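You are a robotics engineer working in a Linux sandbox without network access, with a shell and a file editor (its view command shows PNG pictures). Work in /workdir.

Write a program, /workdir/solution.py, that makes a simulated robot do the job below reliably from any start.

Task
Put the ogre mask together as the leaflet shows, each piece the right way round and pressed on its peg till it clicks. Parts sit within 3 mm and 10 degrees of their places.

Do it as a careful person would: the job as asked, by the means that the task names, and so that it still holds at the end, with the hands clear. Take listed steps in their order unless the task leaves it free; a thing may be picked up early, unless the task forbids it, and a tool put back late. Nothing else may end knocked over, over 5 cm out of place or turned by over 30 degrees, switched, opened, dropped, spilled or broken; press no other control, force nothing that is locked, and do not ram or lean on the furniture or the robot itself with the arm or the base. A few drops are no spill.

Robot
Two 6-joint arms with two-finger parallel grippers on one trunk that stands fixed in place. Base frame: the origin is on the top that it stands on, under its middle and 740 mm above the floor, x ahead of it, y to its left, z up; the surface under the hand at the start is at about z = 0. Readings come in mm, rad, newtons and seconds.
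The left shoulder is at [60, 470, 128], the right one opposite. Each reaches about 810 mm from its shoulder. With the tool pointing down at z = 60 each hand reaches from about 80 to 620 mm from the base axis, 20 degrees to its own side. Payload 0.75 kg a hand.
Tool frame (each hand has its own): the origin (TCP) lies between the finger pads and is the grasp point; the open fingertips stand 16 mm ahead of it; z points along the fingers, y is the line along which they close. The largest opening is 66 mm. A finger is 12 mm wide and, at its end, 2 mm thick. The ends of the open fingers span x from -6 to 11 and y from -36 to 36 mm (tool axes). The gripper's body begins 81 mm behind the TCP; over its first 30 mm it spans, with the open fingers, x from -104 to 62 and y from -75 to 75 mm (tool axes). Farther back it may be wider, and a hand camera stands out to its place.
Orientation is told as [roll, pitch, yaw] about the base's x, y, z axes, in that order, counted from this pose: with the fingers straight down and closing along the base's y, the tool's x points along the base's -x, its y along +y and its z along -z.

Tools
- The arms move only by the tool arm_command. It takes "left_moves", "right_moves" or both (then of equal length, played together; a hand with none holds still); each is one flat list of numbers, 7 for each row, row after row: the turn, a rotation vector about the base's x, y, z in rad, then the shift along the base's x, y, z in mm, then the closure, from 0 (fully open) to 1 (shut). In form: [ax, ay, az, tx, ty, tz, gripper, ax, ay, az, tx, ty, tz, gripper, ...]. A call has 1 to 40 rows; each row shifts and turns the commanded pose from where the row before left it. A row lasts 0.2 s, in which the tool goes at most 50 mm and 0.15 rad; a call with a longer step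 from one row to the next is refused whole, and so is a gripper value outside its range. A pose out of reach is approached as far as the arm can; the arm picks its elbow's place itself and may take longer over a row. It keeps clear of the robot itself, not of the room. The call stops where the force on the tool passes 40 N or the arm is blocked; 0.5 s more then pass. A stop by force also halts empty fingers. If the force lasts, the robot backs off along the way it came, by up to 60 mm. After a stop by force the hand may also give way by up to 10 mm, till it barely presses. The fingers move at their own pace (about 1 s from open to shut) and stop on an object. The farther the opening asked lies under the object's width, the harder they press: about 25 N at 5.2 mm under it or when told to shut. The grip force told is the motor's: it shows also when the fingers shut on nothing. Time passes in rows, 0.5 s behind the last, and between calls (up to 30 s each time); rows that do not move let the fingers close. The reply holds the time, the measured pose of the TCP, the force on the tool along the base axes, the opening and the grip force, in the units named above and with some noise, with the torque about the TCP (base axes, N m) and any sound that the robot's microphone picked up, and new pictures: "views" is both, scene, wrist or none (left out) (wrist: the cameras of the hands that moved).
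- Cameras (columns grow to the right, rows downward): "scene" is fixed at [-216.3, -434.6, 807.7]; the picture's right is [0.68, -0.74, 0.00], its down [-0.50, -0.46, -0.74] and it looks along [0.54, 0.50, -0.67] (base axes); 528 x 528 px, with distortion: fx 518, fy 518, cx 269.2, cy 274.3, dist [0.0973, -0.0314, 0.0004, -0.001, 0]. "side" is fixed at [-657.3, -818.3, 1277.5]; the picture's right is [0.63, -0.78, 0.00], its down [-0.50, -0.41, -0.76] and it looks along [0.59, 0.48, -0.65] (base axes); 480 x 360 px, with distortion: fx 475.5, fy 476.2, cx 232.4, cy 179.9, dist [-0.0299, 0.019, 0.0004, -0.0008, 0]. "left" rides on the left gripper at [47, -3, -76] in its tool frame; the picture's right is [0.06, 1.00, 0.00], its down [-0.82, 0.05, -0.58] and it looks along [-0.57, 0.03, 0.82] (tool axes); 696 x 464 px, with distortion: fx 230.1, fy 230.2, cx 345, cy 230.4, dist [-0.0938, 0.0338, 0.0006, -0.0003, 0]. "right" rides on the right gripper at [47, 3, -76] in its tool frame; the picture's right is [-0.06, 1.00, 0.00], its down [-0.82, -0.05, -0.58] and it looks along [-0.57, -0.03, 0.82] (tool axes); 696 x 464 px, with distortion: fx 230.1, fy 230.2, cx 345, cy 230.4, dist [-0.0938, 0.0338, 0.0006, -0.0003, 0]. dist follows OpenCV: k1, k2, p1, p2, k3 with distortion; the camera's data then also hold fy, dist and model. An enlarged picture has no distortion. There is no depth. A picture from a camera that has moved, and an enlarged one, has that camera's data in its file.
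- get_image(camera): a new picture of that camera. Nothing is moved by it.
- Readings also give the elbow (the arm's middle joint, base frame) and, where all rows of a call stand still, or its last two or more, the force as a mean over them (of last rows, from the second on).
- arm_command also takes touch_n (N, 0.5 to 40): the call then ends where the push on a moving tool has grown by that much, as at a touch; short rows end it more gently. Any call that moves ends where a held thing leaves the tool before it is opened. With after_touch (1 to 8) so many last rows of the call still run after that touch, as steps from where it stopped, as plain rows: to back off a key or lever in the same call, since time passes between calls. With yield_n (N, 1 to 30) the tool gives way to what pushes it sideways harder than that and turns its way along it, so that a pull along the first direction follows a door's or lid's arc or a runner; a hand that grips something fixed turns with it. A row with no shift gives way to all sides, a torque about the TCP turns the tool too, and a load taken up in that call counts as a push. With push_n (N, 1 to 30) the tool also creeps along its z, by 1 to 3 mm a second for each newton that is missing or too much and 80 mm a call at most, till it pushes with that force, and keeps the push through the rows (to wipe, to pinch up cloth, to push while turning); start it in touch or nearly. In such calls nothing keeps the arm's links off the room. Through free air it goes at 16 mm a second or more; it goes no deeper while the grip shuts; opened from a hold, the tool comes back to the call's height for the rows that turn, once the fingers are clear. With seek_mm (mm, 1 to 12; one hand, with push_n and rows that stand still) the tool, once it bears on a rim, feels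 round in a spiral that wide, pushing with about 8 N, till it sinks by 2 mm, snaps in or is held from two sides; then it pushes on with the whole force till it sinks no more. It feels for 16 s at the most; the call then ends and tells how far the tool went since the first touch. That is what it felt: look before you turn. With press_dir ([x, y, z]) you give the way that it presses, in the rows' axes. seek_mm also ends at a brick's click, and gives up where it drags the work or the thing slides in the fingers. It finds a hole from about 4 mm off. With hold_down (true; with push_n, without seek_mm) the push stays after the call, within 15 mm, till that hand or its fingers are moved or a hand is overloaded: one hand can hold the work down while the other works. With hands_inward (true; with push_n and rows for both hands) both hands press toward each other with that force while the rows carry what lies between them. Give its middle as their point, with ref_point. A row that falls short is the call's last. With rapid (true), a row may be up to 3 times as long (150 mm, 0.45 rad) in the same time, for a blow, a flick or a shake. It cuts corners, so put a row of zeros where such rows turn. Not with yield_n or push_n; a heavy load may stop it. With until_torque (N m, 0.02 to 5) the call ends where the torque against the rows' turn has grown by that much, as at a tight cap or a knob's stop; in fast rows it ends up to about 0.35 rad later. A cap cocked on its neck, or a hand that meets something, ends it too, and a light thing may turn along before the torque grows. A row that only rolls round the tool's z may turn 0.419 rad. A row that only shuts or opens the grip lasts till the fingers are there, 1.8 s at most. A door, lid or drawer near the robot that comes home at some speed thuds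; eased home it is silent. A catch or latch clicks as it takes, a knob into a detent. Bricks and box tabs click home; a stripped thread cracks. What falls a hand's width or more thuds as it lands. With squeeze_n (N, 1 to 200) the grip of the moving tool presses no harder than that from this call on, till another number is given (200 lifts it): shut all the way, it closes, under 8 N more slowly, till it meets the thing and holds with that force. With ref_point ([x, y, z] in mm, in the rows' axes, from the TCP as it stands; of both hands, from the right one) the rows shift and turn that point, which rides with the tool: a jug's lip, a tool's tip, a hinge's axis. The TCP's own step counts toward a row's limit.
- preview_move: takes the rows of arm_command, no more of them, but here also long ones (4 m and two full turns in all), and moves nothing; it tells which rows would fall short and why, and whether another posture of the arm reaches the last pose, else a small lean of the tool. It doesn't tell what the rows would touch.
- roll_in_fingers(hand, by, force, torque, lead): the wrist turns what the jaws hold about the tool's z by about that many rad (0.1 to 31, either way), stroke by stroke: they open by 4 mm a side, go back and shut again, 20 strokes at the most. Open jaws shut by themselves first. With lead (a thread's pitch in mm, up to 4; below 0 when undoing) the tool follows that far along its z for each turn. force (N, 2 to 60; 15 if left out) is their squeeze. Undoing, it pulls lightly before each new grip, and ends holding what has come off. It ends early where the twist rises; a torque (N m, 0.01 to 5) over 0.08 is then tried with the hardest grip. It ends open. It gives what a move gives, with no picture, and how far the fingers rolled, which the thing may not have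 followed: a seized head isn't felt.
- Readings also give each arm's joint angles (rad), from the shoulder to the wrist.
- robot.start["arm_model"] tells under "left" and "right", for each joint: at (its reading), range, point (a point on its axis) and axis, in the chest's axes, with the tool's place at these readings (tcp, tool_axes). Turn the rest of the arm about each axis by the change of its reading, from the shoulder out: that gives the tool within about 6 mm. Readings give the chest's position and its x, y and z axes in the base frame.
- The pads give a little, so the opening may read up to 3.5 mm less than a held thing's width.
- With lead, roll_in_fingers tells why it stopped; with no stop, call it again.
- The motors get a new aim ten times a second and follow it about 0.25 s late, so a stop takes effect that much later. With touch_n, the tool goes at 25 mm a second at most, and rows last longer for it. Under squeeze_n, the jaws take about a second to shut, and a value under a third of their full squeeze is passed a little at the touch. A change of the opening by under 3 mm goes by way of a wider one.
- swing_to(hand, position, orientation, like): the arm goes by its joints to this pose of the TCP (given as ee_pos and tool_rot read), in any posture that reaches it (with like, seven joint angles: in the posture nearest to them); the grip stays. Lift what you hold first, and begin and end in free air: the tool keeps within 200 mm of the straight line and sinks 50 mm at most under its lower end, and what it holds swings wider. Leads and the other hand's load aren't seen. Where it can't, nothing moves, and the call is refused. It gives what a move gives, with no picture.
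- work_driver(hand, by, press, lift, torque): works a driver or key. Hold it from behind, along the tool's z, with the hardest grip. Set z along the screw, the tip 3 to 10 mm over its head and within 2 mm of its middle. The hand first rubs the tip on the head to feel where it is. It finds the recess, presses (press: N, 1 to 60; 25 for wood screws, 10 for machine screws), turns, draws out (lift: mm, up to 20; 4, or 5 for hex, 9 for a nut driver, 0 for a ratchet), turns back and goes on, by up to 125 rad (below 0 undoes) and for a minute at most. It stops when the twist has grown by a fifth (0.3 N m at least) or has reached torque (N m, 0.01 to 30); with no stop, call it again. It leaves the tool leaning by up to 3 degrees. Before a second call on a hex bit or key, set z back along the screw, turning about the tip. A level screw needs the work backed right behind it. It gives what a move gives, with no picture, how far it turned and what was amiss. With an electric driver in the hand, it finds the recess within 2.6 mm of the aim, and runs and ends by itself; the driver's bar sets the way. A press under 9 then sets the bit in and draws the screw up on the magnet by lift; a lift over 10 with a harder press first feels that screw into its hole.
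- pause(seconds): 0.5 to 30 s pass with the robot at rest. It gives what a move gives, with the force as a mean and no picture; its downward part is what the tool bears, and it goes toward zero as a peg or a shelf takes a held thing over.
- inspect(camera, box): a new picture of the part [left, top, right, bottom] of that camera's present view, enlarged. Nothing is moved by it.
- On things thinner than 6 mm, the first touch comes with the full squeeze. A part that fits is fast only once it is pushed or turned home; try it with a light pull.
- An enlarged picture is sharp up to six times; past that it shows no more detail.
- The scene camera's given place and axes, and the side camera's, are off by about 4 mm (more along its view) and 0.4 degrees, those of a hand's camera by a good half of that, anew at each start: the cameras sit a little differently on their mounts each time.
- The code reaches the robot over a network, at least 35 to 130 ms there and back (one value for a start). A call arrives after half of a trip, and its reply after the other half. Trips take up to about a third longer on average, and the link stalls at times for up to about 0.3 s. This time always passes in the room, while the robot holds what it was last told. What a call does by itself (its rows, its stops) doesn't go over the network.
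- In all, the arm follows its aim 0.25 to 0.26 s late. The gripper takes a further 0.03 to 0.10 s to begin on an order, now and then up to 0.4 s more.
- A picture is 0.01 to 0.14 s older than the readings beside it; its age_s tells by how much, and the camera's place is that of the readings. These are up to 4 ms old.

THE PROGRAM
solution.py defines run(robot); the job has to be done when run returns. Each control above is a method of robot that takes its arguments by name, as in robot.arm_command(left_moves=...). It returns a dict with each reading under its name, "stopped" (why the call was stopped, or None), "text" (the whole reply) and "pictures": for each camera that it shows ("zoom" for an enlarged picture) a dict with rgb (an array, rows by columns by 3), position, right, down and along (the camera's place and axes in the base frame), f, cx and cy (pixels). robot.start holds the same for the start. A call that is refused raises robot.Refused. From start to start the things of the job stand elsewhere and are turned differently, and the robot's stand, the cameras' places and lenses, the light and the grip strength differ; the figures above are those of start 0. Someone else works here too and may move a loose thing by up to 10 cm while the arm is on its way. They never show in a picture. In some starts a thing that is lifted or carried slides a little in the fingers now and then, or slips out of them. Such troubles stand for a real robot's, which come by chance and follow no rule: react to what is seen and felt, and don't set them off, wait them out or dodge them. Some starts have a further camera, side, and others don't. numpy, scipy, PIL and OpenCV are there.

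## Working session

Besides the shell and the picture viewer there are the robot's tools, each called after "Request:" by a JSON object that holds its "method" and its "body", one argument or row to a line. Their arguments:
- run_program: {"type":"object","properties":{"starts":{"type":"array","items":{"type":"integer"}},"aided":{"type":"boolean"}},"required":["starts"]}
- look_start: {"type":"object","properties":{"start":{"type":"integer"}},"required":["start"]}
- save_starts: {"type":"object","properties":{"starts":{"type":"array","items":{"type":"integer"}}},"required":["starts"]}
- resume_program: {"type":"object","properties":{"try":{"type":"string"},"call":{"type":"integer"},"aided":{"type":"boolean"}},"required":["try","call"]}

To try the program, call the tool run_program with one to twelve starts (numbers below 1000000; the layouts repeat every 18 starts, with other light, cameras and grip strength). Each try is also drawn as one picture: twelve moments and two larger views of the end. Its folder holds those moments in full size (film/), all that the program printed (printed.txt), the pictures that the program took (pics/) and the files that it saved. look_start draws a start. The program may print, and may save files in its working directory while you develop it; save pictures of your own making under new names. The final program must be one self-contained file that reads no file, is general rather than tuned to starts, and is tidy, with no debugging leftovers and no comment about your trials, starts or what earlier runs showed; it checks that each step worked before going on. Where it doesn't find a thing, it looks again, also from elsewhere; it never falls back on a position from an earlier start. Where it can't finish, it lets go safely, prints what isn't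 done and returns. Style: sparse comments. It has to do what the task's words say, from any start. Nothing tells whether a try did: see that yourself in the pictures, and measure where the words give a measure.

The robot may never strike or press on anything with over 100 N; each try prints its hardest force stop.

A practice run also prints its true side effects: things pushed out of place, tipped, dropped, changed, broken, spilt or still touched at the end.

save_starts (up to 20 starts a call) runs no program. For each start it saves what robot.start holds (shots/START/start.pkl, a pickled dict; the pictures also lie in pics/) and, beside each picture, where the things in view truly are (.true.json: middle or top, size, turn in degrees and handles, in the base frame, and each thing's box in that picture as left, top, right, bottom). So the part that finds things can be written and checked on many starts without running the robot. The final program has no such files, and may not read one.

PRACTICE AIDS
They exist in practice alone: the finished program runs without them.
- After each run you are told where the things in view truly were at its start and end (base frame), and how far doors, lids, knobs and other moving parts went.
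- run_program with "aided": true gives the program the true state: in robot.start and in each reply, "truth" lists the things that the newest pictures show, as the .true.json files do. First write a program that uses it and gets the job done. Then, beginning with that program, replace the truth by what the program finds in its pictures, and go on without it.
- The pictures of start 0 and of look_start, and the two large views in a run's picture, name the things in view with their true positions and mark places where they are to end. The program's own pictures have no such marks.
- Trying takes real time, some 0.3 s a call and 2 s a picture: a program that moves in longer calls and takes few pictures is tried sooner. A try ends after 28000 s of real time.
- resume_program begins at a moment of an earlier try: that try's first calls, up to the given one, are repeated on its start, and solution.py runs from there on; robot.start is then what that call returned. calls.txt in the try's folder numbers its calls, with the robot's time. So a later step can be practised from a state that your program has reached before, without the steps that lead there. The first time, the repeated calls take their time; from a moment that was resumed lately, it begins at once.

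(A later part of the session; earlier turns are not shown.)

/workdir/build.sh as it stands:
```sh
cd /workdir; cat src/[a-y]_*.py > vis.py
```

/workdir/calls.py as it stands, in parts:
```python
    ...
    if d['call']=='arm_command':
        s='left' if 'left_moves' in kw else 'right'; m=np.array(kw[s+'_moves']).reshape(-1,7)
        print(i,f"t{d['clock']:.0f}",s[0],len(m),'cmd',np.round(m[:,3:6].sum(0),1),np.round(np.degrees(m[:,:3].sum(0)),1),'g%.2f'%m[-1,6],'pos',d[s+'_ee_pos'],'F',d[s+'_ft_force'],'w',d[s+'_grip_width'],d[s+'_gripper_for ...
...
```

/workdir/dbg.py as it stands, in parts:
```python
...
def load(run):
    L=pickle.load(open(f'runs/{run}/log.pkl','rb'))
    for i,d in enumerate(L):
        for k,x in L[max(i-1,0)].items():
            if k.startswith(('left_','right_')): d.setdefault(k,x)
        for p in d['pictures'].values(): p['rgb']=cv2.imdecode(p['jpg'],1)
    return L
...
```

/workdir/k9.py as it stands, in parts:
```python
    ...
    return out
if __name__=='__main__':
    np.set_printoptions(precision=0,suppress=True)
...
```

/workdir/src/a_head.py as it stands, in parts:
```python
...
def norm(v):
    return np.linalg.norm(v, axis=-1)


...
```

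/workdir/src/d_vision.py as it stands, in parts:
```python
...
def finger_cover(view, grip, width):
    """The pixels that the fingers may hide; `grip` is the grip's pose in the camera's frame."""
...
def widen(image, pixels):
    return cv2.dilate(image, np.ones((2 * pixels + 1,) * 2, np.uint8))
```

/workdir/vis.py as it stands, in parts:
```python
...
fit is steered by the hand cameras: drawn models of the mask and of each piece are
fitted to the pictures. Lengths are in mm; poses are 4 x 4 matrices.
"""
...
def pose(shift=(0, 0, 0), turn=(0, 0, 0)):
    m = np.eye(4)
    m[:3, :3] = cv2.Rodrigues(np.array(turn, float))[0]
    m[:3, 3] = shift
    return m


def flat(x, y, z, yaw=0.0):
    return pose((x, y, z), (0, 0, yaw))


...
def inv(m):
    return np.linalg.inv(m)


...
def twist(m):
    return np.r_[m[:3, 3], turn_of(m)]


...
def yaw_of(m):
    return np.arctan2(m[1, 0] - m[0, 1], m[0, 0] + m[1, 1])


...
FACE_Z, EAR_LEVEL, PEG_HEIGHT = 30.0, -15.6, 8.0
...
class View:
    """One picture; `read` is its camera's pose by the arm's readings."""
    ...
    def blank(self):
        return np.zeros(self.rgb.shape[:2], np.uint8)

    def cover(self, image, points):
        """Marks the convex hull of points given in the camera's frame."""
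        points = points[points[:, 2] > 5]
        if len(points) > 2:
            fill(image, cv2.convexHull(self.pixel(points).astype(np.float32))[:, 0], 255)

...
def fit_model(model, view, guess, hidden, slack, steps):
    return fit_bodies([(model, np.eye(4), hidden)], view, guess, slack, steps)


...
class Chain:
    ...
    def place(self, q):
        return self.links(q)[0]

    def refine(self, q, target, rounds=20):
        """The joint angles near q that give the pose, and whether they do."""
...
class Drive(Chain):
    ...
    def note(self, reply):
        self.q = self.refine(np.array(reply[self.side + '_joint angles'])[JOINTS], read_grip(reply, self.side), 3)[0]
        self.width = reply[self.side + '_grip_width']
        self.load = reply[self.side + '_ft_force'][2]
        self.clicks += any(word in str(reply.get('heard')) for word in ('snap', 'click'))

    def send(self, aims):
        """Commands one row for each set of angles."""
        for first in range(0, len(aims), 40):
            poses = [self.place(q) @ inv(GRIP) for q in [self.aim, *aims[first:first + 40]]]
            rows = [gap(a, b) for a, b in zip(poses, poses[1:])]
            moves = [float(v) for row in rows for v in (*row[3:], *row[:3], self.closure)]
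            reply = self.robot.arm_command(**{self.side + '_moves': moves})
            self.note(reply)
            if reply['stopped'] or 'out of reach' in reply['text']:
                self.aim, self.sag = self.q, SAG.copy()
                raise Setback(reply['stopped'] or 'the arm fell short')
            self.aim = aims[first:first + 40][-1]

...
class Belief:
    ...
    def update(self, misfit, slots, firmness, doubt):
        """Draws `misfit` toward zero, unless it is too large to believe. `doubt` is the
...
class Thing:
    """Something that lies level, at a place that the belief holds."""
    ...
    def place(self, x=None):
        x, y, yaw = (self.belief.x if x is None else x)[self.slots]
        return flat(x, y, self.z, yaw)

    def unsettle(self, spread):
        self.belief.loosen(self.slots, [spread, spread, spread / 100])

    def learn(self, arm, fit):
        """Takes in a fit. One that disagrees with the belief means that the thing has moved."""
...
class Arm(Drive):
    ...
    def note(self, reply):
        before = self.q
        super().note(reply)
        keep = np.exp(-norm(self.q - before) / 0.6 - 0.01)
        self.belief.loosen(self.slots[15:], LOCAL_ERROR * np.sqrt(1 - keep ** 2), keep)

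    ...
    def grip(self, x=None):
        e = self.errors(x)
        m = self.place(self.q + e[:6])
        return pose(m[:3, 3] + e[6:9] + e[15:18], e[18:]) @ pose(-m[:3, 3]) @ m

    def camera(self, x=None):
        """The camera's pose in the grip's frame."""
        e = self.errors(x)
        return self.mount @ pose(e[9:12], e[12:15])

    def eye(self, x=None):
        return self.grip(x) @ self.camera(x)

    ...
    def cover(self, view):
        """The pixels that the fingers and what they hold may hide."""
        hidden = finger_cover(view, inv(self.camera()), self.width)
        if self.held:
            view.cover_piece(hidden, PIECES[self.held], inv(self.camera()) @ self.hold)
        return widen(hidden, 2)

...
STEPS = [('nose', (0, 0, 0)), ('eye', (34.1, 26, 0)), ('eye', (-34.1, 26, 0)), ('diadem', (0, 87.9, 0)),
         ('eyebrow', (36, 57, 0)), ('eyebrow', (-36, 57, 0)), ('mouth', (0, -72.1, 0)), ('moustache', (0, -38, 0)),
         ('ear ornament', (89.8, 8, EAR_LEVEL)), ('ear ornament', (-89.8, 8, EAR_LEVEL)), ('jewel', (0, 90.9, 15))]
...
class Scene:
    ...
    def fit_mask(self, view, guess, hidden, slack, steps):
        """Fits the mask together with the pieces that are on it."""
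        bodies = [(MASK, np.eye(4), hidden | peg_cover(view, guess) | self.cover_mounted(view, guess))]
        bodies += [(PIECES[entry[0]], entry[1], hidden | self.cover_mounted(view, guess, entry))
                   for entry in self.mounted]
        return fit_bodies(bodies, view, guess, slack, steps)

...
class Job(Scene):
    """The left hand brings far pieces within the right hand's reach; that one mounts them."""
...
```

View /workdir/v/a.png

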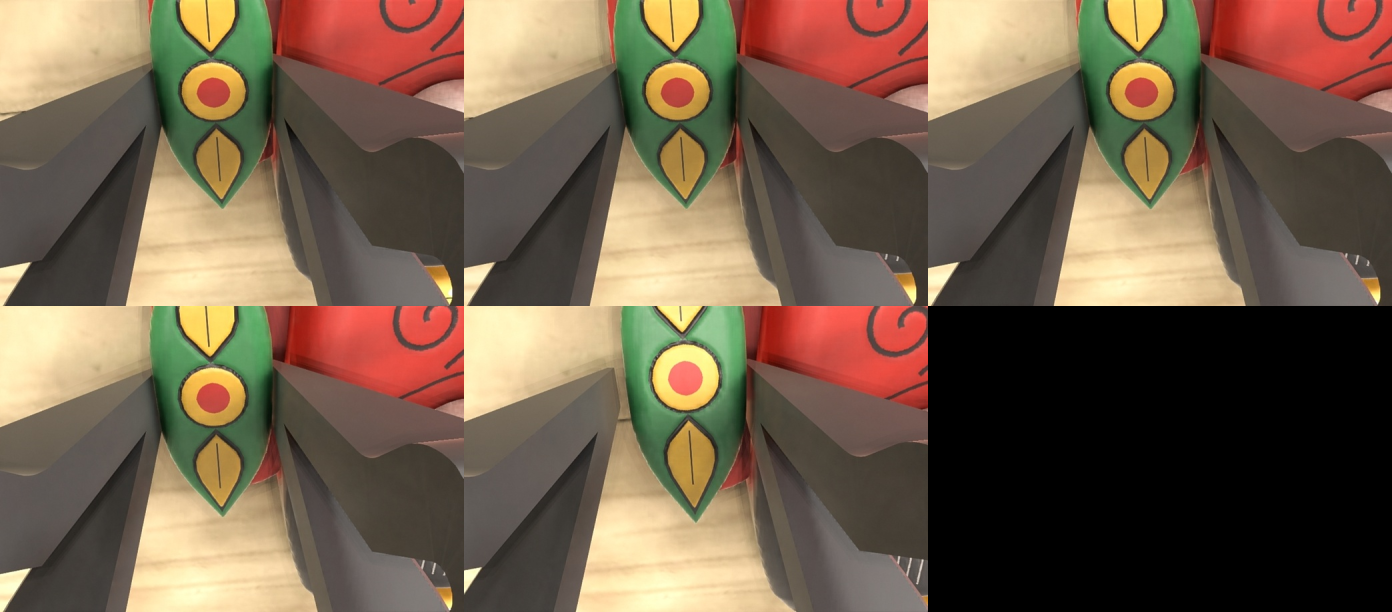

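```bash
cd /workdir && bash build.sh; cat > rep.py <<'E'
# offline replay of the estimator over a logged run
from dbg import *
import vis, sys
class Fake:
    def __init__(s,L): s.start=L[0]
def events(run):
    L=load(run); return L
def replay(L,tweak=None,cache=None,verbose=False):
    job=Job(Fake(L)); out=[]; low=False; seatz=None
    for i,d in enumerate(L[1:],1):
        if d['call']=='arm_command':
            side='left' if 'left_moves' in d['kw'] else 'right'; arm=job.arms[side]; arm.note(d)
            if d['kw'][side+'_moves'][-1]<.99 and arm.held: arm.held=None; arm.hold=np.eye(4); job.mask.unsettle(2 if side=='right' else 0)
            if 'snap' in str(d.get('heard')) and arm.held and len(job.mounted)<11:
                name,s=STEPS[len(job.mounted)]; e=twist(inv(job.mask.place()@pose(s))@arm.grip()@arm.hold); out.append((i,name,e))
            continue
        side=d['kw']['camera']; arm=job.arms[side]; fits=d.get('fits',[])
        if not fits: continue
        view=View(list(d['pictures'].values())[0]); arm.q=arm.refine(arm.q,view.read@inv(arm.mount),3)[0]
        if fits[0][0][0][0] is None:
            fit=fit_model(arm.width,view,inv(arm.camera()),view.blank(),[4,4,4,1e-3,1e-3,1e-3],[(1.2,5),(.6,4),(.3,3)])
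            if fit.share>.7: job.belief.update(lambda x:(arm.camera(x)@fit.place)[:3,3],arm.slots,fit.firmness[:3,:3],.04*np.eye(3))
            continue
        held=[f for f in fits if f[0][0][0]!='mask' and abs(f[0][0][1]-np.eye(4)).max()>1e-6]
        if held:
            f=max(held,key=lambda f:f[3]); arm.held=f[0][0][0]; arm.hold=arm.camera()@f[2]@f[0][0][1]
        masks=[f for f in fits if f[0][0][0]=='mask']
        if masks:
            f=max(masks,key=lambda f:f[3]); job.mounted=[tuple(b) for b in f[0][1:]]
            if f[3]<.55: continue
            if job.mask is None:
                seen=arm.eye()@f[2]; job.mask=Thing(job.belief,'mask',flat(*seen[:2,3],FACE_Z,yaw_of(seen)),60)
            key=i
            if cache is None or key not in cache:
                fit=job.fit_mask(view,f[2],arm.cover(view),[5,5,4,.02,.02,.04],[(.7,4),(.45,3),(.4,3)] if d['call']=='inspect' else [(1.1,4),(.7,3)])
                if cache is not None: cache[key]=fit
            else: fit=cache[key]
            if tweak: fit=tweak(fit)
            before=arm.eye()[2,3]; job.mask.learn(arm,fit)
            if verbose: print(i,side[0],len(job.mounted),arm.held,'%.2f %d'%(fit.share,fit.count),'dz prior %.1f'%(arm.eye()[2,3]-before),'misfit',np.round(twist(inv(job.mask.place())@arm.eye()@fit.place)*[1,1,1,57,57,57],1),'zerr %.1f'%(arm.grip()[2,3]-arm.place(arm.q)[2,3]))
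    return out
if __name__=='__main__':
    L=load(sys.argv[1]); o=replay(L,verbose=True)
    for i,n,e in o: print(i,n,e[:3])
E
python3 rep.py 019_start0
```

```text
6 r 0 None 0.91 741 dz prior -6.3 misfit [ 0.  -0.   0.2 -0.2 -0.1  0. ] zerr -2.5
8 r 0 None 0.94 742 dz prior -0.7 misfit [ 0.  -0.   0.1 -0.1  0.2  0. ] zerr -4.7
9 r 0 None 0.99 961 dz prior -0.1 misfit [-0.1 -0.2  0.2 -0.1  0.   0. ] zerr -4.9
11 r 0 None 0.99 940 dz prior -0.3 misfit [-0.   0.1  0.1 -0.2  0.   0. ] zerr -5.7
13 r 0 None 0.98 990 dz prior -0.1 misfit [-0.  -0.   0.  -0.1  0.   0. ] zerr -5.5
16 l 0 None 0.94 719 dz prior -1.6 misfit [-0.  -0.  -0.   0.  -0.1 -0. ] zerr -3.8
17 l 0 None 0.97 910 dz prior 0.1 misfit [-0.   0.1  0.2  0.  -0.1  0. ] zerr -3.9
19 l 0 None 0.95 890 dz prior -0.6 misfit [-0.1 -0.1  0.1  0.  -0.1  0. ] zerr -10.2
22 l 0 None 0.98 914 dz prior 0.1 misfit [ 0.   0.3 -0.2 -0.  -0.1 -0. ] zerr 1.6
55 r 0 nose 0.99 624 dz prior -0.2 misfit [-0.1 -0.1  0.  -0.1  0.   0. ] zerr -5.5
59 r 0 nose 0.95 505 dz prior -0.3 misfit [-0.2 -0.1  0.1 -0.   0.   0. ] zerr -5.8
82 r 0 None 0.92 647 dz prior 0.1 misfit [ 0.  -0.  -0.  -0.1  0.2  0. ] zerr -5.4
122 r 1 eye 0.95 561 dz prior 0.0 misfit [ 0.  -0.  -0.  -0.1 -0.   0. ] zerr -5.1
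127 r 1 eye 0.94 296 dz prior -0.1 misfit [-0.1 -0.1  0.1 -0.1  0.   0. ] zerr -4.8
143 r 1 None 0.86 474 dz prior 0.1 misfit [ 0.  -0.  -0.  -0.1 -0.   0. ] zerr -4.5
185 r 2 eye 0.91 649 dz prior -0.1 misfit [ 0.   0.1  0.1 -0.2 -0.1  0. ] zerr -5.9
190 r 2 eye 0.86 460 dz prior -0.1 misfit [-0.  -0.1  0.1 -0.1 -0.1  0. ] zerr -5.8
203 r 2 None 0.86 633 dz prior -0.0 misfit [ 0.  -0.   0.  -0.1  0.   0. ] zerr -5.7
246 r 3 diadem 0.81 300 dz prior -0.1 misfit [ 0.  -0.1 -0.   0.2  0.3 -0.1] zerr -6.4
251 r 3 diadem 0.85 196 dz prior -0.0 misfit [-0.  -0.1  0.2 -0.4 -0.2 -0. ] zerr -6.3
265 r 3 None 0.76 376 dz prior 0.3 misfit [-0.  -0.1 -0.2 -0.   0.2 -0.1] zerr -6.0
307 r 4 eyebrow 0.94 626 dz prior 0.1 misfit [ 0.  -0.  -0.1  0.  -0.1  0. ] zerr -5.6
312 r 4 eyebrow 0.96 338 dz prior -0.1 misfit [-0.  -0.1 -0.3  0.5 -0.1 -0. ] zerr -5.6
331 r 4 None 0.86 535 dz prior 0.0 misfit [ 0.  -0.1 -0.1  0.1 -0.  -0. ] zerr -5.5
373 r 5 eyebrow 0.90 1118 dz prior -0.2 misfit [ 0.  -0.   0.1 -0.1 -0.2 -0. ] zerr -6.7
379 r 5 eyebrow 0.91 803 dz prior -0.3 misfit [-0.  -0.   0.2 -0.  -0.1 -0. ] zerr -6.4
396 r 5 None 0.89 1018 dz prior -0.1 misfit [ 0.  -0.   0.1 -0.  -0.1 -0. ] zerr -6.0
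438 r 6 mouth 0.84 485 dz prior -0.7 misfit [ 0.  -0.1  0.3 -0.  -0.1  0. ] zerr -5.9
444 r 6 mouth 0.91 284 dz prior -0.4 misfit [-0.1 -0.1  0.5  0.2  0.5  0. ] zerr -6.1
454 r 6 None 0.82 458 dz prior -0.4 misfit [ 0.  -0.1  0.4  0.3  0.1 -0. ] zerr -5.8
507 r 7 moustache 0.92 911 dz prior -0.3 misfit [ 0.  -0.1  0.2 -0.1  0.1  0. ] zerr -6.1
512 r 7 moustache 0.91 400 dz prior -0.4 misfit [-0.1 -0.1  0.3 -0.   0.1  0. ] zerr -5.4
523 r 7 moustache 0.91 381 dz prior -0.1 misfit [ 0.1 -0.1  0.1  0.  -0.  -0. ] zerr -4.3
546 r 7 None 0.73 408 dz prior -0.3 misfit [ 0.  -0.   0.2  0.1 -0.1 -0. ] zerr -6.3
587 r 8 ear ornament 0.63 333 dz prior -1.4 misfit [ 0.6  0.4  1.3  1.3 -0.2 -1. ] zerr -6.9
592 r 8 ear ornament 0.67 191 dz prior -0.8 misfit [ 0.4 -0.   0.6  0.7 -0.4 -0.1] zerr -6.8
615 r 8 None 0.73 300 dz prior -0.5 misfit [-0.1  0.5  0.6  1.7  1.  -0.5] zerr -6.5
658 r 8 ear ornament 0.66 322 dz prior -1.1 misfit [ 0.2  0.4  1.   1.1  0.5 -0.6] zerr -6.4
662 r 8 ear ornament 0.66 181 dz prior -0.6 misfit [ 0.3 -0.1  0.6  0.3 -0.4 -0.2] zerr -6.5
682 r 8 None 0.66 1512 dz prior -0.1 misfit [ 0.2 -0.  -0.2  0.1 -0.5 -0.1] zerr -5.9
78 nose [0.8  0.44 0.66]
139 eye [1.34 0.17 0.75]
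199 eye [1.82 0.27 1.03]
261 diadem [ 1.25  0.84 -0.51]
327 eyebrow [ 1.6  -0.27 -0.29]
392 eyebrow [ 0.43  0.89 -0.85]
450 mouth [0.91 0.95 0.3 ]
542 moustache [1.24 1.26 2.29]
675 ear ornament [ 3.71 -1.36 -3.8 ]
```

```bash
cd /workdir && cat > rep2.py <<'E'
# collects on-table piece observations with the replayed camera pose
from rep import *
def collect(run):
    L=load(run); job=Job(Fake(L)); obs=[]
    for i,d in enumerate(L[1:],1):
        if d['call']=='arm_command':
            side='left' if 'left_moves' in d['kw'] else 'right'; arm=job.arms[side]; arm.note(d)
            if d['kw'][side+'_moves'][-1]<.99 and arm.held: arm.held=None; arm.hold=np.eye(4); job.mask.unsettle(2 if side=='right' else 0)
            continue
        side=d['kw']['camera']; arm=job.arms[side]; fits=d.get('fits',[])
        if not fits: continue
        pic=list(d['pictures'].values())[0]; view=View(pic); arm.q=arm.refine(arm.q,view.read@inv(arm.mount),3)[0]
        if fits[0][0][0][0] is None:
            fit=fit_model(arm.width,view,inv(arm.camera()),view.blank(),[4,4,4,1e-3,1e-3,1e-3],[(1.2,5),(.6,4),(.3,3)])
            if fit.share>.7: job.belief.update(lambda x:(arm.camera(x)@fit.place)[:3,3],arm.slots,fit.firmness[:3,:3],.04*np.eye(3))
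            continue
        held=[f for f in fits if f[0][0][0]!='mask' and abs(f[0][0][1]-np.eye(4)).max()>1e-6]
        masks=[f for f in fits if f[0][0][0]=='mask']
        rec=dict(run=run,i=i,side=side,pic={k:v for k,v in pic.items() if k!='rgb'},width=arm.width,camera=arm.camera())
        if held:
            f=max(held,key=lambda f:f[3]); arm.held=f[0][0][0]; arm.hold=arm.camera()@f[2]@f[0][0][1]
            obs.append(dict(rec,kind='held',name=arm.held,place=f[2]@f[0][0][1],share=f[3],eye=arm.eye()))
        if masks:
            f=max(masks,key=lambda f:f[3]); job.mounted=[tuple(b) for b in f[0][1:]]
            if f[3]<.55: continue
            if job.mask is None:
                seen=arm.eye()@f[2]; job.mask=Thing(job.belief,'mask',flat(*seen[:2,3],FACE_Z,yaw_of(seen)),60)
            fit=job.fit_mask(view,f[2],arm.cover(view),[5,5,4,.02,.02,.04],[(.7,4),(.45,3),(.4,3)] if d['call']=='inspect' else [(1.1,4),(.7,3)])
            job.mask.learn(arm,fit)
            obs.append(dict(rec,kind='mask',name='mask',place=fit.place,share=fit.share,eye=arm.eye(),mounted=list(job.mounted),held=arm.held,hold=arm.hold,mask=job.mask.place(),zoom=d['call']=='inspect',offset=[g[0][0][0] for g in fits if g[0][0][0]!='mask' and not held]))
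        elif not held:
            f=max(fits,key=lambda f:f[3])
            if f[3]>.6 and d['call']=='inspect' and (arm.eye()@f[2])[2,3]<8: obs.append(dict(rec,kind='table',name=f[0][0][0],place=f[2],share=f[3],eye=arm.eye()))
    return obs
def view_of(o): return View(dict(o['pic'],rgb=cv2.imdecode(o['pic']['jpg'],1)))
if __name__=='__main__':
    for r in sys.argv[1:]: pickle.dump(collect(r),open(f'v/obs_{r}.pkl','wb'))
E
(python3 rep2.py 018_start1 019_start0 019_start2 & python3 rep2.py 019_start3 019_start4; wait)
cat > t9.py <<'E'
from rep2 import *
O=[o for f in sorted(glob.glob('v/obs_*.pkl')) for o in pickle.load(open(f,'rb'))]
for name in PIECES:
    R=[]
    for o in O:
        if o['kind']=='table' and o['name']==name:
            v=view_of(o); fit=fit_model(PIECES[name],v,o['place'],widen(finger_cover(v,inv(o['camera']),o['width']),2),[10,10,20,.01,.01,.1],[(.7,4),(.45,3),(.3,3)])
            w=o['eye']@fit.place; R.append((norm(fit.place[:3,3]),w[2,3],fit.share,o['side']=='left'))
    R=np.array(R)
    near=R[:,0]<170
    print(name,len(R),'near d%.0f z %.2f +-%.2f'%(R[near,0].mean(),np.median(R[near,1]),R[near,1].std()),'R %.2f L %.2f'%(np.median(R[near&(R[:,3]==0),1]),np.median(R[near&(R[:,3]==1),1])),'far d%.0f z %.2f +-%.2f'%(R[~near,0].mean(),np.median(R[~near,1]),R[~near,1].std()),'share',R[near,2].mean().round(2))
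E
python3 t9.py
```

```text
nose 13 near d130 z 1.83 +-0.97 R 1.90 L 1.58 far d394 z 1.82 +-0.39 share 0.96
eye 28 near d131 z 0.07 +-1.11 R -0.13 L 0.37 far d390 z -0.85 +-1.02 share 0.91
diadem 18 near d132 z -0.06 +-0.92 R -0.29 L -0.04 far d395 z -0.09 +-0.77 share 0.97
eyebrow 28 near d133 z -0.39 +-1.06 R -0.74 L -0.33 far d395 z -0.54 +-1.36 share 0.84
mouth 16 near d133 z -0.60 +-0.86 R -1.20 L -0.52 far d389 z -2.65 +-0.90 share 0.98
moustache 18 near d134 z 0.24 +-0.90 R 0.03 L 0.61 far d412 z 0.08 +-1.24 share 0.76
ear ornament 30 near d139 z -3.38 +-1.13 R -3.22 L -3.54 far d407 z -9.07 +-1.56 share 0.9
jewel 13 near d130 z -1.48 +-0.71 R -1.22 L -2.06 far d380 z -6.17 +-1.45 share 0.98
```

```bash
cd /workdir && ls && wc -l src/*.py
```

```text
build.sh
c_parts_old.txt
cal0.pkl
cal13.pkl
calls.py
common.py
dbg.py
dev.py
dev2.py
e1.py
e10.py
e11.py
e2.py
e3.py
e4.py
e5.py
e6.py
e7.py
e8.py
e9.py
fits6.pkl
g1.py
half.npy
k1.py
k10.py
k2.py
k3.py
k4.py
k5.py
k6.py
k7.py
k8.py
k9.py
lst.py
mk.sh
pics
plot.py
poses0.pkl
poses1.pkl
poses2.pkl
poses3.pkl
rep.py
rep2.py
replay.py
runs
s1.py
s2.py
s3.py
s4.py
s5.py
s6.py
s7.py
s8.py
seg.pkl
sfm.py
sh.py
shots
show.py
solution.py
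src
start0
t1.py
t2.py
t3.py
t4.py
t5.py
t6.py
t7.py
t8.py
t9.py
tops.pkl
trace.py
u1.py
u2.py
u3.py
u4.py
u5.py
u6.py
under.pkl
under2.pkl
v
vis.py
x1.py
   79 src/a_head.py
  150 src/b_models.py
   61 src/c_parts.py
  323 src/d_vision.py
  139 src/e_arm.py
   75 src/f_belief.py
  229 src/g_hand.py
  481 src/h_job.py
 1537 total
```

```bash
cd /workdir && cat src/a_head.py src/b_models.py src/c_parts.py
```

```text
"""Puts the ogre mask together in the leaflet's order.

The arm's readings are off by some millimetres and degrees, so every grasp and every
fit is steered by the hand cameras: drawn models of the mask and of each piece are
fitted to the pictures. Lengths are in mm; poses are 4 x 4 matrices.
"""
import cv2
import numpy as np
from scipy.linalg import block_diag
from scipy.spatial import cKDTree
from scipy.spatial.transform import Rotation


class Setback(Exception):
    """A step didn't work out and has to be begun again."""


def check(condition, trouble):
    if not condition:
        raise Setback(trouble)


def pose(shift=(0, 0, 0), turn=(0, 0, 0)):
    m = np.eye(4)
    m[:3, :3] = cv2.Rodrigues(np.array(turn, float))[0]
    m[:3, 3] = shift
    return m


def flat(x, y, z, yaw=0.0):
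    return pose((x, y, z), (0, 0, yaw))


def lifted(m, height):
    return pose((0, 0, height)) @ m


def inv(m):
    return np.linalg.inv(m)


def carry(m, points):
    return np.asarray(points, float) @ m[:3, :3].T + m[:3, 3]


def turn_of(m):
    return Rotation.from_matrix(m[:3, :3]).as_rotvec()


def twist(m):
    return np.r_[m[:3, 3], turn_of(m)]


def gap(a, b):
    """The shift and turn, about the fixed axes, that lead from one pose to another."""
    return np.r_[b[:3, 3] - a[:3, 3], turn_of(b @ inv(a))]


def yaw_of(m):
    return np.arctan2(m[1, 0] - m[0, 1], m[0, 0] + m[1, 1])


def lean_of(m):
    """What is left of a pose's turn without its yaw."""
    return turn_of(m @ flat(0, 0, 0, -yaw_of(m)))


def wrap(angle):
    return (angle + np.pi) % (2 * np.pi) - np.pi


def norm(v):
    return np.linalg.norm(v, axis=-1)


def unit(v):
    return v / np.maximum(norm(v), 1e-9)[..., None]


# ---------------------------------------------------------------- models

WOOD, PALE, RED, BLACK = (160, 135, 90), (205, 175, 120), (190, 55, 45), (50, 44, 40)
GOLD, WHITE, GREEN, BLUE = (205, 150, 45), (225, 215, 190), (55, 100, 48), (42, 68, 130)
ORANGE, PINK, BROWN = (225, 90, 48), (235, 135, 140), (70, 46, 34)


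def path(*numbers):
    return np.array(numbers, float).reshape(-1, 2)


def whole(half):
    """The closed outline of which this is the right half, from the top down."""
    return np.vstack([half, half[-2:0:-1] * (-1, 1)])


def oval(x, y, a, b=None, n=32):
    t = (np.arange(n) + 0.5) * 2 * np.pi / n
    return np.c_[x + a * np.sin(t), y + (b or a) * np.cos(t)]


def oblong(x, y, a, b):
    return path(a, b, a, -b, -a, -b, -a, b) + (x, y)


def spiral(x, y, start, outer, inner, sweep):
    t = np.linspace(0, 1, 60)
    angle, radius = np.radians(start + sweep * t), outer + (inner - outer) * t
    return np.c_[x + radius * np.cos(angle), y + radius * np.sin(angle)]


def leaf(x0, y0, x1, y1, width):
    along = np.array([x1 - x0, y1 - y0])
    half = whole(path(0, 1, 0.8, 0.63, 1, 0.44, 1, 0.34, 0.77, 0.2, 0, 0))
    return (x0, y0) + half[:, 1:] * along + half[:, :1] * width * unit(along[::-1] * (1, -1))


def resample(line, step, closed):
    """Points at even steps along a line, with their left-hand normals."""
    line = np.vstack([line, line[:1]]) if closed else line
    run = np.r_[0, np.cumsum(norm(np.diff(line, axis=0)))]
    count = max(2, int(round(run[-1] / step)))
    at = lambda s: np.c_[np.interp(s, run, line[:, 0]), np.interp(s, run, line[:, 1])]
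    s = (np.arange(count) + 0.5) * run[-1] / count
    return at(s), unit(at(s + 0.2) - at(s - 0.2))[:, ::-1] * (-1, 1)


def lookup(image, uv):
    """Bilinear values of an image at points (..., 2); 0 outside it."""
    grid = uv.reshape(-1, uv.shape[-2], 2).astype(np.float32)
    values = cv2.remap(image, grid, None, cv2.INTER_LINEAR)
    return values.reshape(uv.shape[:-1] + image.shape[2:])


def fill(image, uv, colour, line=cv2.LINE_8):
    cv2.fillPoly(image, [np.round(np.clip(uv, -1e5, 1e5) * 16).astype(np.int32)], colour, line, 4)


class Model:
    """An upright body with a rounded, painted top. Marks are (colour, line, width),
    filled where the width is 0, and are painted on both sides of the y axis. It looks
    the same after a turn by `period`, which is 0 for a round one."""
    SCALE = 8

    def __init__(self, colour, outline, wall, top, rounding, marks=(), ridge=None, period=2 * np.pi):
        self.colour, self.outline, self.marks, self.period = colour, outline, marks, period
        self.wall, self.top, self.rounding, self.ridge = wall, top, rounding, ridge
        self.radius = norm(outline).max()
        self.rim, self.outward = resample(outline, 1.2, True)
        self.span = int(self.radius) + 10
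        size = 2 * self.span * self.SCALE + 1
        inside = np.zeros((size, size), np.uint8)
        fill(inside, self.texel(outline), 1)
        self.depth = np.maximum(cv2.distanceTransform(inside, cv2.DIST_L2, 5) - 1, 0) / self.SCALE
        texture = np.full((size, size, 3), colour, np.uint8)
        edges = []
        for paint, line, width in marks:
            for side in (1, -1) if abs(line[:, 0].min() + line[:, 0].max()) > 0.1 else (1,):
                uv = self.texel(line * (side, 1))
                if width:
                    cv2.polylines(texture, [np.round(uv * 16).astype(np.int32)], False, paint,
                                  max(1, round(width * self.SCALE) - 1), cv2.LINE_AA, 4)
                else:
                    fill(texture, uv, paint)
                edges.append(np.hstack(resample(line * (side, 1), 1.5, not width)))
        self.edges = np.vstack(edges) if edges else np.zeros((0, 4))
        self.texture = texture
        self.blurred = {}

    def texel(self, xy):
        return (xy + self.span) * self.SCALE

    def height(self, xy):
        slope = 1 if self.ridge is None else np.interp(xy[..., 1], *self.ridge.T)
        inset = np.minimum(lookup(self.depth, self.texel(xy)) / self.rounding, 1)
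        return slope * (self.wall + (self.top - self.wall) * np.sqrt(1 - (1 - inset) ** 2))

    def surface(self, xy):
        return np.concatenate([xy, self.height(xy)[..., None]], -1)

    def paint(self, xy, blur):
        if blur not in self.blurred:
            self.blurred[blur] = cv2.GaussianBlur(self.texture, (0, 0), blur * self.SCALE)
        return lookup(self.blurred[blur], self.texel(xy)).astype(np.float32)

    def corners(self):
        low, high = self.outline.min(0), self.outline.max(0)
        return np.array([(x, y, z) for x in (low[0], high[0]) for y in (low[1], high[1]) for z in (0, self.top)])

    def rings(self):
        """The body as level rings of points, from its foot up."""
        insets = self.rounding * np.array([0, 0.03, 0.08, 0.15, 0.25, 0.4, 0.6, 0.85])
        xy = self.rim - insets[:, None, None] * self.outward
        stray = lookup(self.depth, self.texel(xy)) < 0.4 * insets[:, None] - 0.1
        upper = self.surface(np.where(stray[..., None], self.rim, xy))
        return np.concatenate([[np.c_[self.rim, np.zeros(len(self.rim))]], upper])


class Mask(Model):
    """The blank. Its origin is the foot of the nose's peg; y runs to the forehead."""

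    def __init__(self, outline, ear, skin, marks):
        grounds = [(RED, ear, 0), (BLACK, outline, 0)]
        super().__init__(WOOD, outline, 0, 0, 1, grounds + [(RED, skin, 0)] + marks)
        rounded = lookup(self.depth, self.texel(self.edges[None, :, :2]))[0] < 5
        on_ear = (abs(self.edges[:, 0]) > 78) & (abs(self.edges[:, 0]) < 103) & (abs(self.edges[:, 1] - 8) < 8)
        self.edges = self.edges[~rounded | on_ear]

    def height(self, xy):
        return np.where(abs(xy[..., 0]) > 76, EAR_LEVEL, 0.0)


FACE_Z, EAR_LEVEL, PEG_HEIGHT = 30.0, -15.6, 8.0
FLAT_PEGS = [(0, 0, 0), (0, 87.9, 0), (0, -38, 0), (0, -72.1, 0), (36, 57, 0), (89.8, 8, EAR_LEVEL)]
EYE_PEG = (34.1, 26, 0)
JEWEL_PEG = (0, 3, 15)

MASK = Mask(
    whole(path(0, 109, 40, 106, 55, 101, 67, 88, 74, 50, 75, 10, 72, -30, 62, -65, 46, -89, 24, -104, 0, -107)),
    path(89, 50, 103, 44, 109, 28, 109, -8, 103, -25, 89, -31, 75, -25, 71, 10, 75, 44),
    whole(path(0, 72.2, 30.4, 71.8, 46.5, 67.9, 58, 59.9, 65.9, 46.6, 68.4, 29, 75.4, 19.1, 72.4, -29.2, 62.9, -38.1,
               56.7, -54.6, 48.2, -68.4, 36.1, -81.3, 22.7, -88.6, 0, -90.5)),
    [(PALE, oblong(x, y, 11.2, 6.15), 0) for x, y, _ in FLAT_PEGS]
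    + [(PALE, oval(*EYE_PEG[:2], 10), 0), (GOLD, oval(0, 62.05, 3.6), 0),
       (BLACK, spiral(46, -8.15, 114, 12.47, 1.53, 601), 0.9),
       (BLACK, path(7.9, 51.9, 4.5, 45.6, 3.2, 41.4, 2.1, 36.1), 0.9),
       (BLACK, path(22.6, 7.7, 27.9, 6, 33.5, 5.3, 39.7, 6.5, 52, 11.9), 0.9)]
    + [(PALE, spiral(x, y, a, 4.55, 0.5, 610), 0.7) for x, y, a in [
        (59.9, 67.85, -156), (66.9, 49.9, -123), (56.85, -62.7, 17), (46.8, -76.9, 170), (36, -87.9, -101),
        (21.9, -96, 180), (7.95, -97.9, 101)]])


def painted_leaf(colour, x0, y0, x1, y1, width, rim):
    tip = unit(np.array([x1 - x0, y1 - y0])) * rim
    return [(BLACK, leaf(x0, y0, x1, y1, width), 0),
            (colour, leaf(*(x0, y0) + 1.5 * tip, *(x1, y1) - 2.6 * tip, width - rim), 0)]


# Each piece has its origin at the mouth of its socket and lies as on the mask.
PIECES = {
    'nose': Model(
        ORANGE, whole(path(0, 28.4, 5.7, 28.3, 7.1, 27.6, 8.5, 25.9, 9.7, 22.6, 10.4, 18.2, 10.7, 13.2, 11.5, 8.1,
                           12.9, 3.6, 14.7, 0.8, 17.6, -1.5, 19.9, -4.2, 21.3, -8, 21.5, -11.4, 20.7, -14.9,
                           18.3, -18.5, 14.5, -21.1, 9.5, -22.9, 4.4, -23.6, 0, -23.7)),
        21, 30, 8,
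        [(BLACK, spiral(12, -12, 57, 6, 0.7, 612), 0.9),
         (BLACK, path(-6, 13, 0, 15, 6, 13), 0.65), (BLACK, path(-6, 8, 0, 10, 6, 8), 0.65)],
        ridge=path(-12, 1, 0, 0.9, 12, 0.75, 29, 0.56)),
    'eye': Model(WHITE, oval(0, 0, 15, n=48), 7.8, 19, 15,
                 [(GOLD, oval(0, 0, 7.55), 0), (BLACK, oval(0, 0, 4.95), 0)], period=0),
    'diadem': Model(
        GOLD, whole(path(0, 31.9, 7.2, 25.3, 15.1, 18.7, 19.7, 15.9, 24.3, 14.8, 27.5, 15.1, 31.5, 15.6, 34.4, 14.9,
                         37.1, 12.8, 40.7, 9.7, 44.6, 8, 49.2, 7.8, 52.2, 6.3, 54.8, 2.3, 56.4, -2.9, 57, -8.2,
                         56.1, -11.6, 54.1, -12.7, 0, -13)),
        12.4, 15, 5,
        painted_leaf(RED, 0, 12.2, 0, 25.9, 3.5, 0.45) + painted_leaf(RED, 15.9, -5, 19.2, 11.4, 4.1, 0.5)
        + painted_leaf(GREEN, 26.9, -4.9, 31.7, 9.4, 3.7, 0.45) + painted_leaf(RED, 37.9, -4.7, 43.9, 7.1, 3.2, 0.45)
        + [(BLACK, path(-53, -7, 53, -7), 0.5)] + [(WHITE, oval(x, -9.7, 1.6, n=12), 0) for x in range(0, 51, 5)]),
    'eyebrow': Model(
        BLACK, whole(path(0, 9.5, 6, 9.2, 12.9, 7.8, 18.5, 5.3, 22.5, 1.6, 24.8, -2.5, 25.5, -6.2, 24.8, -8.7,
                          22.2, -9.5, 17.2, -8.5, 9.7, -6.7, 4.7, -6.1, 0, -6)),
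        11.7, 15, 4.6,
        [(WHITE, path(3 + 3 * i, 4.85 - 0.6 * i, 1.2 + 3 * i, -3.9 - 0.37 * i), 0.45) for i in range(7)]),
    'mouth': Model(
        PINK, whole(path(0, 11.7, 15.3, 11.3, 22, 11.8, 27, 13.1, 30.7, 14.5, 32.7, 14.6, 34.8, 13.3, 36.4, 10.3,
                         36.9, 7, 36.3, 2.4, 34, -2.9, 30, -7.6, 24.7, -11.5, 18.7, -13.7, 12.7, -14.6, 0, -14.8)),
        12.6, 15, 5,
        [(BLACK, whole(path(0, 3.9, 4, 6.1, 13.3, 6.7, 25, 6.7, 31.3, 13.8, 29.1, -0.7, 26.2, -6.4, 21.5, -7.4,
                            20, -5.8, 16.1, -7.2, 4, -7.6, 0, -5.7)), 0),
         (WHITE, path(30.3, 11.8, 28.2, -0.5, 25.7, -5.6, 21.8, -6.6, 20.9, -4.7, 22.1, -0.5, 25.5, 6), 0)]
        + [(WHITE, whole(path(0, 5.1, 1.5, 5.1, 2.8, 2.3, 2.8, -2.3, 1.5, -5.1, 0, -5.1)) + (x, 0), 0)
           for x in (3.15, 9.45, 15.75)]),
    'moustache': Model(
        BROWN, whole(path(0, 8.4, 5, 8.7, 13.7, 9.2, 21, 8.7, 28.3, 7, 34.3, 5.5, 38.3, 5, 42.3, 5.5, 46, 7.5,
                          49.3, 10.8, 51.3, 12.3, 52.7, 11.6, 53.8, 7.8, 53.3, 3.8, 51, -0.7, 46.3, -6, 40.3, -9.7,
                          33, -11.7, 23, -12.4, 15.7, -12, 9, -10.7, 4.3, -9.5, 0, -9.2)),
        11.5, 15, 6.5,
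        [(GOLD, path(*line, 50, 7.7), 0.6) for line in [
            (1.7, 7, 15.7, 5.5, 25.7, 3.2, 32.3, 2, 36.3, 1.7, 41, 2.5, 45, 4.5),
            (1.7, 2.9, 16.3, 1.5, 26.3, 0, 33, -0.6, 38.3, -0.2, 43, 2.1),
            (1.7, -1.2, 16.3, -2.5, 26.3, -3.3, 32.3, -3.4, 37.7, -2.2, 42.3, 0.8),
            (1.7, -5.2, 17.7, -6.8, 26.3, -6.7, 33, -5.8, 37.7, -3.5, 43, 0.6)]]),
    'ear ornament': Model(
        GREEN, whole(path(0, 36, 5, 29.1, 9, 22.4, 11.5, 16.1, 12.6, 9.7, 12.9, 0, 12.6, -9.7, 11.5, -16.1,
                          9, -22.4, 5, -29.1, 0, -36)),
        17.2, 20, 6,
        painted_leaf(GOLD, 0, 7.7, 0, 32.3, 5.95, 0.65) + painted_leaf(GOLD, 0, -7.7, 0, -32.3, 5.95, 0.65)
        + [(BLACK, oval(0, 0, 7.4), 0), (GOLD, oval(0, 0, 6.85), 0), (RED, oval(0, 0, 3.6), 0)], period=np.pi),
    'jewel': Model(BLUE, oval(0, 0, 10, n=48), 7.3, 16, 10, period=0),
}
```

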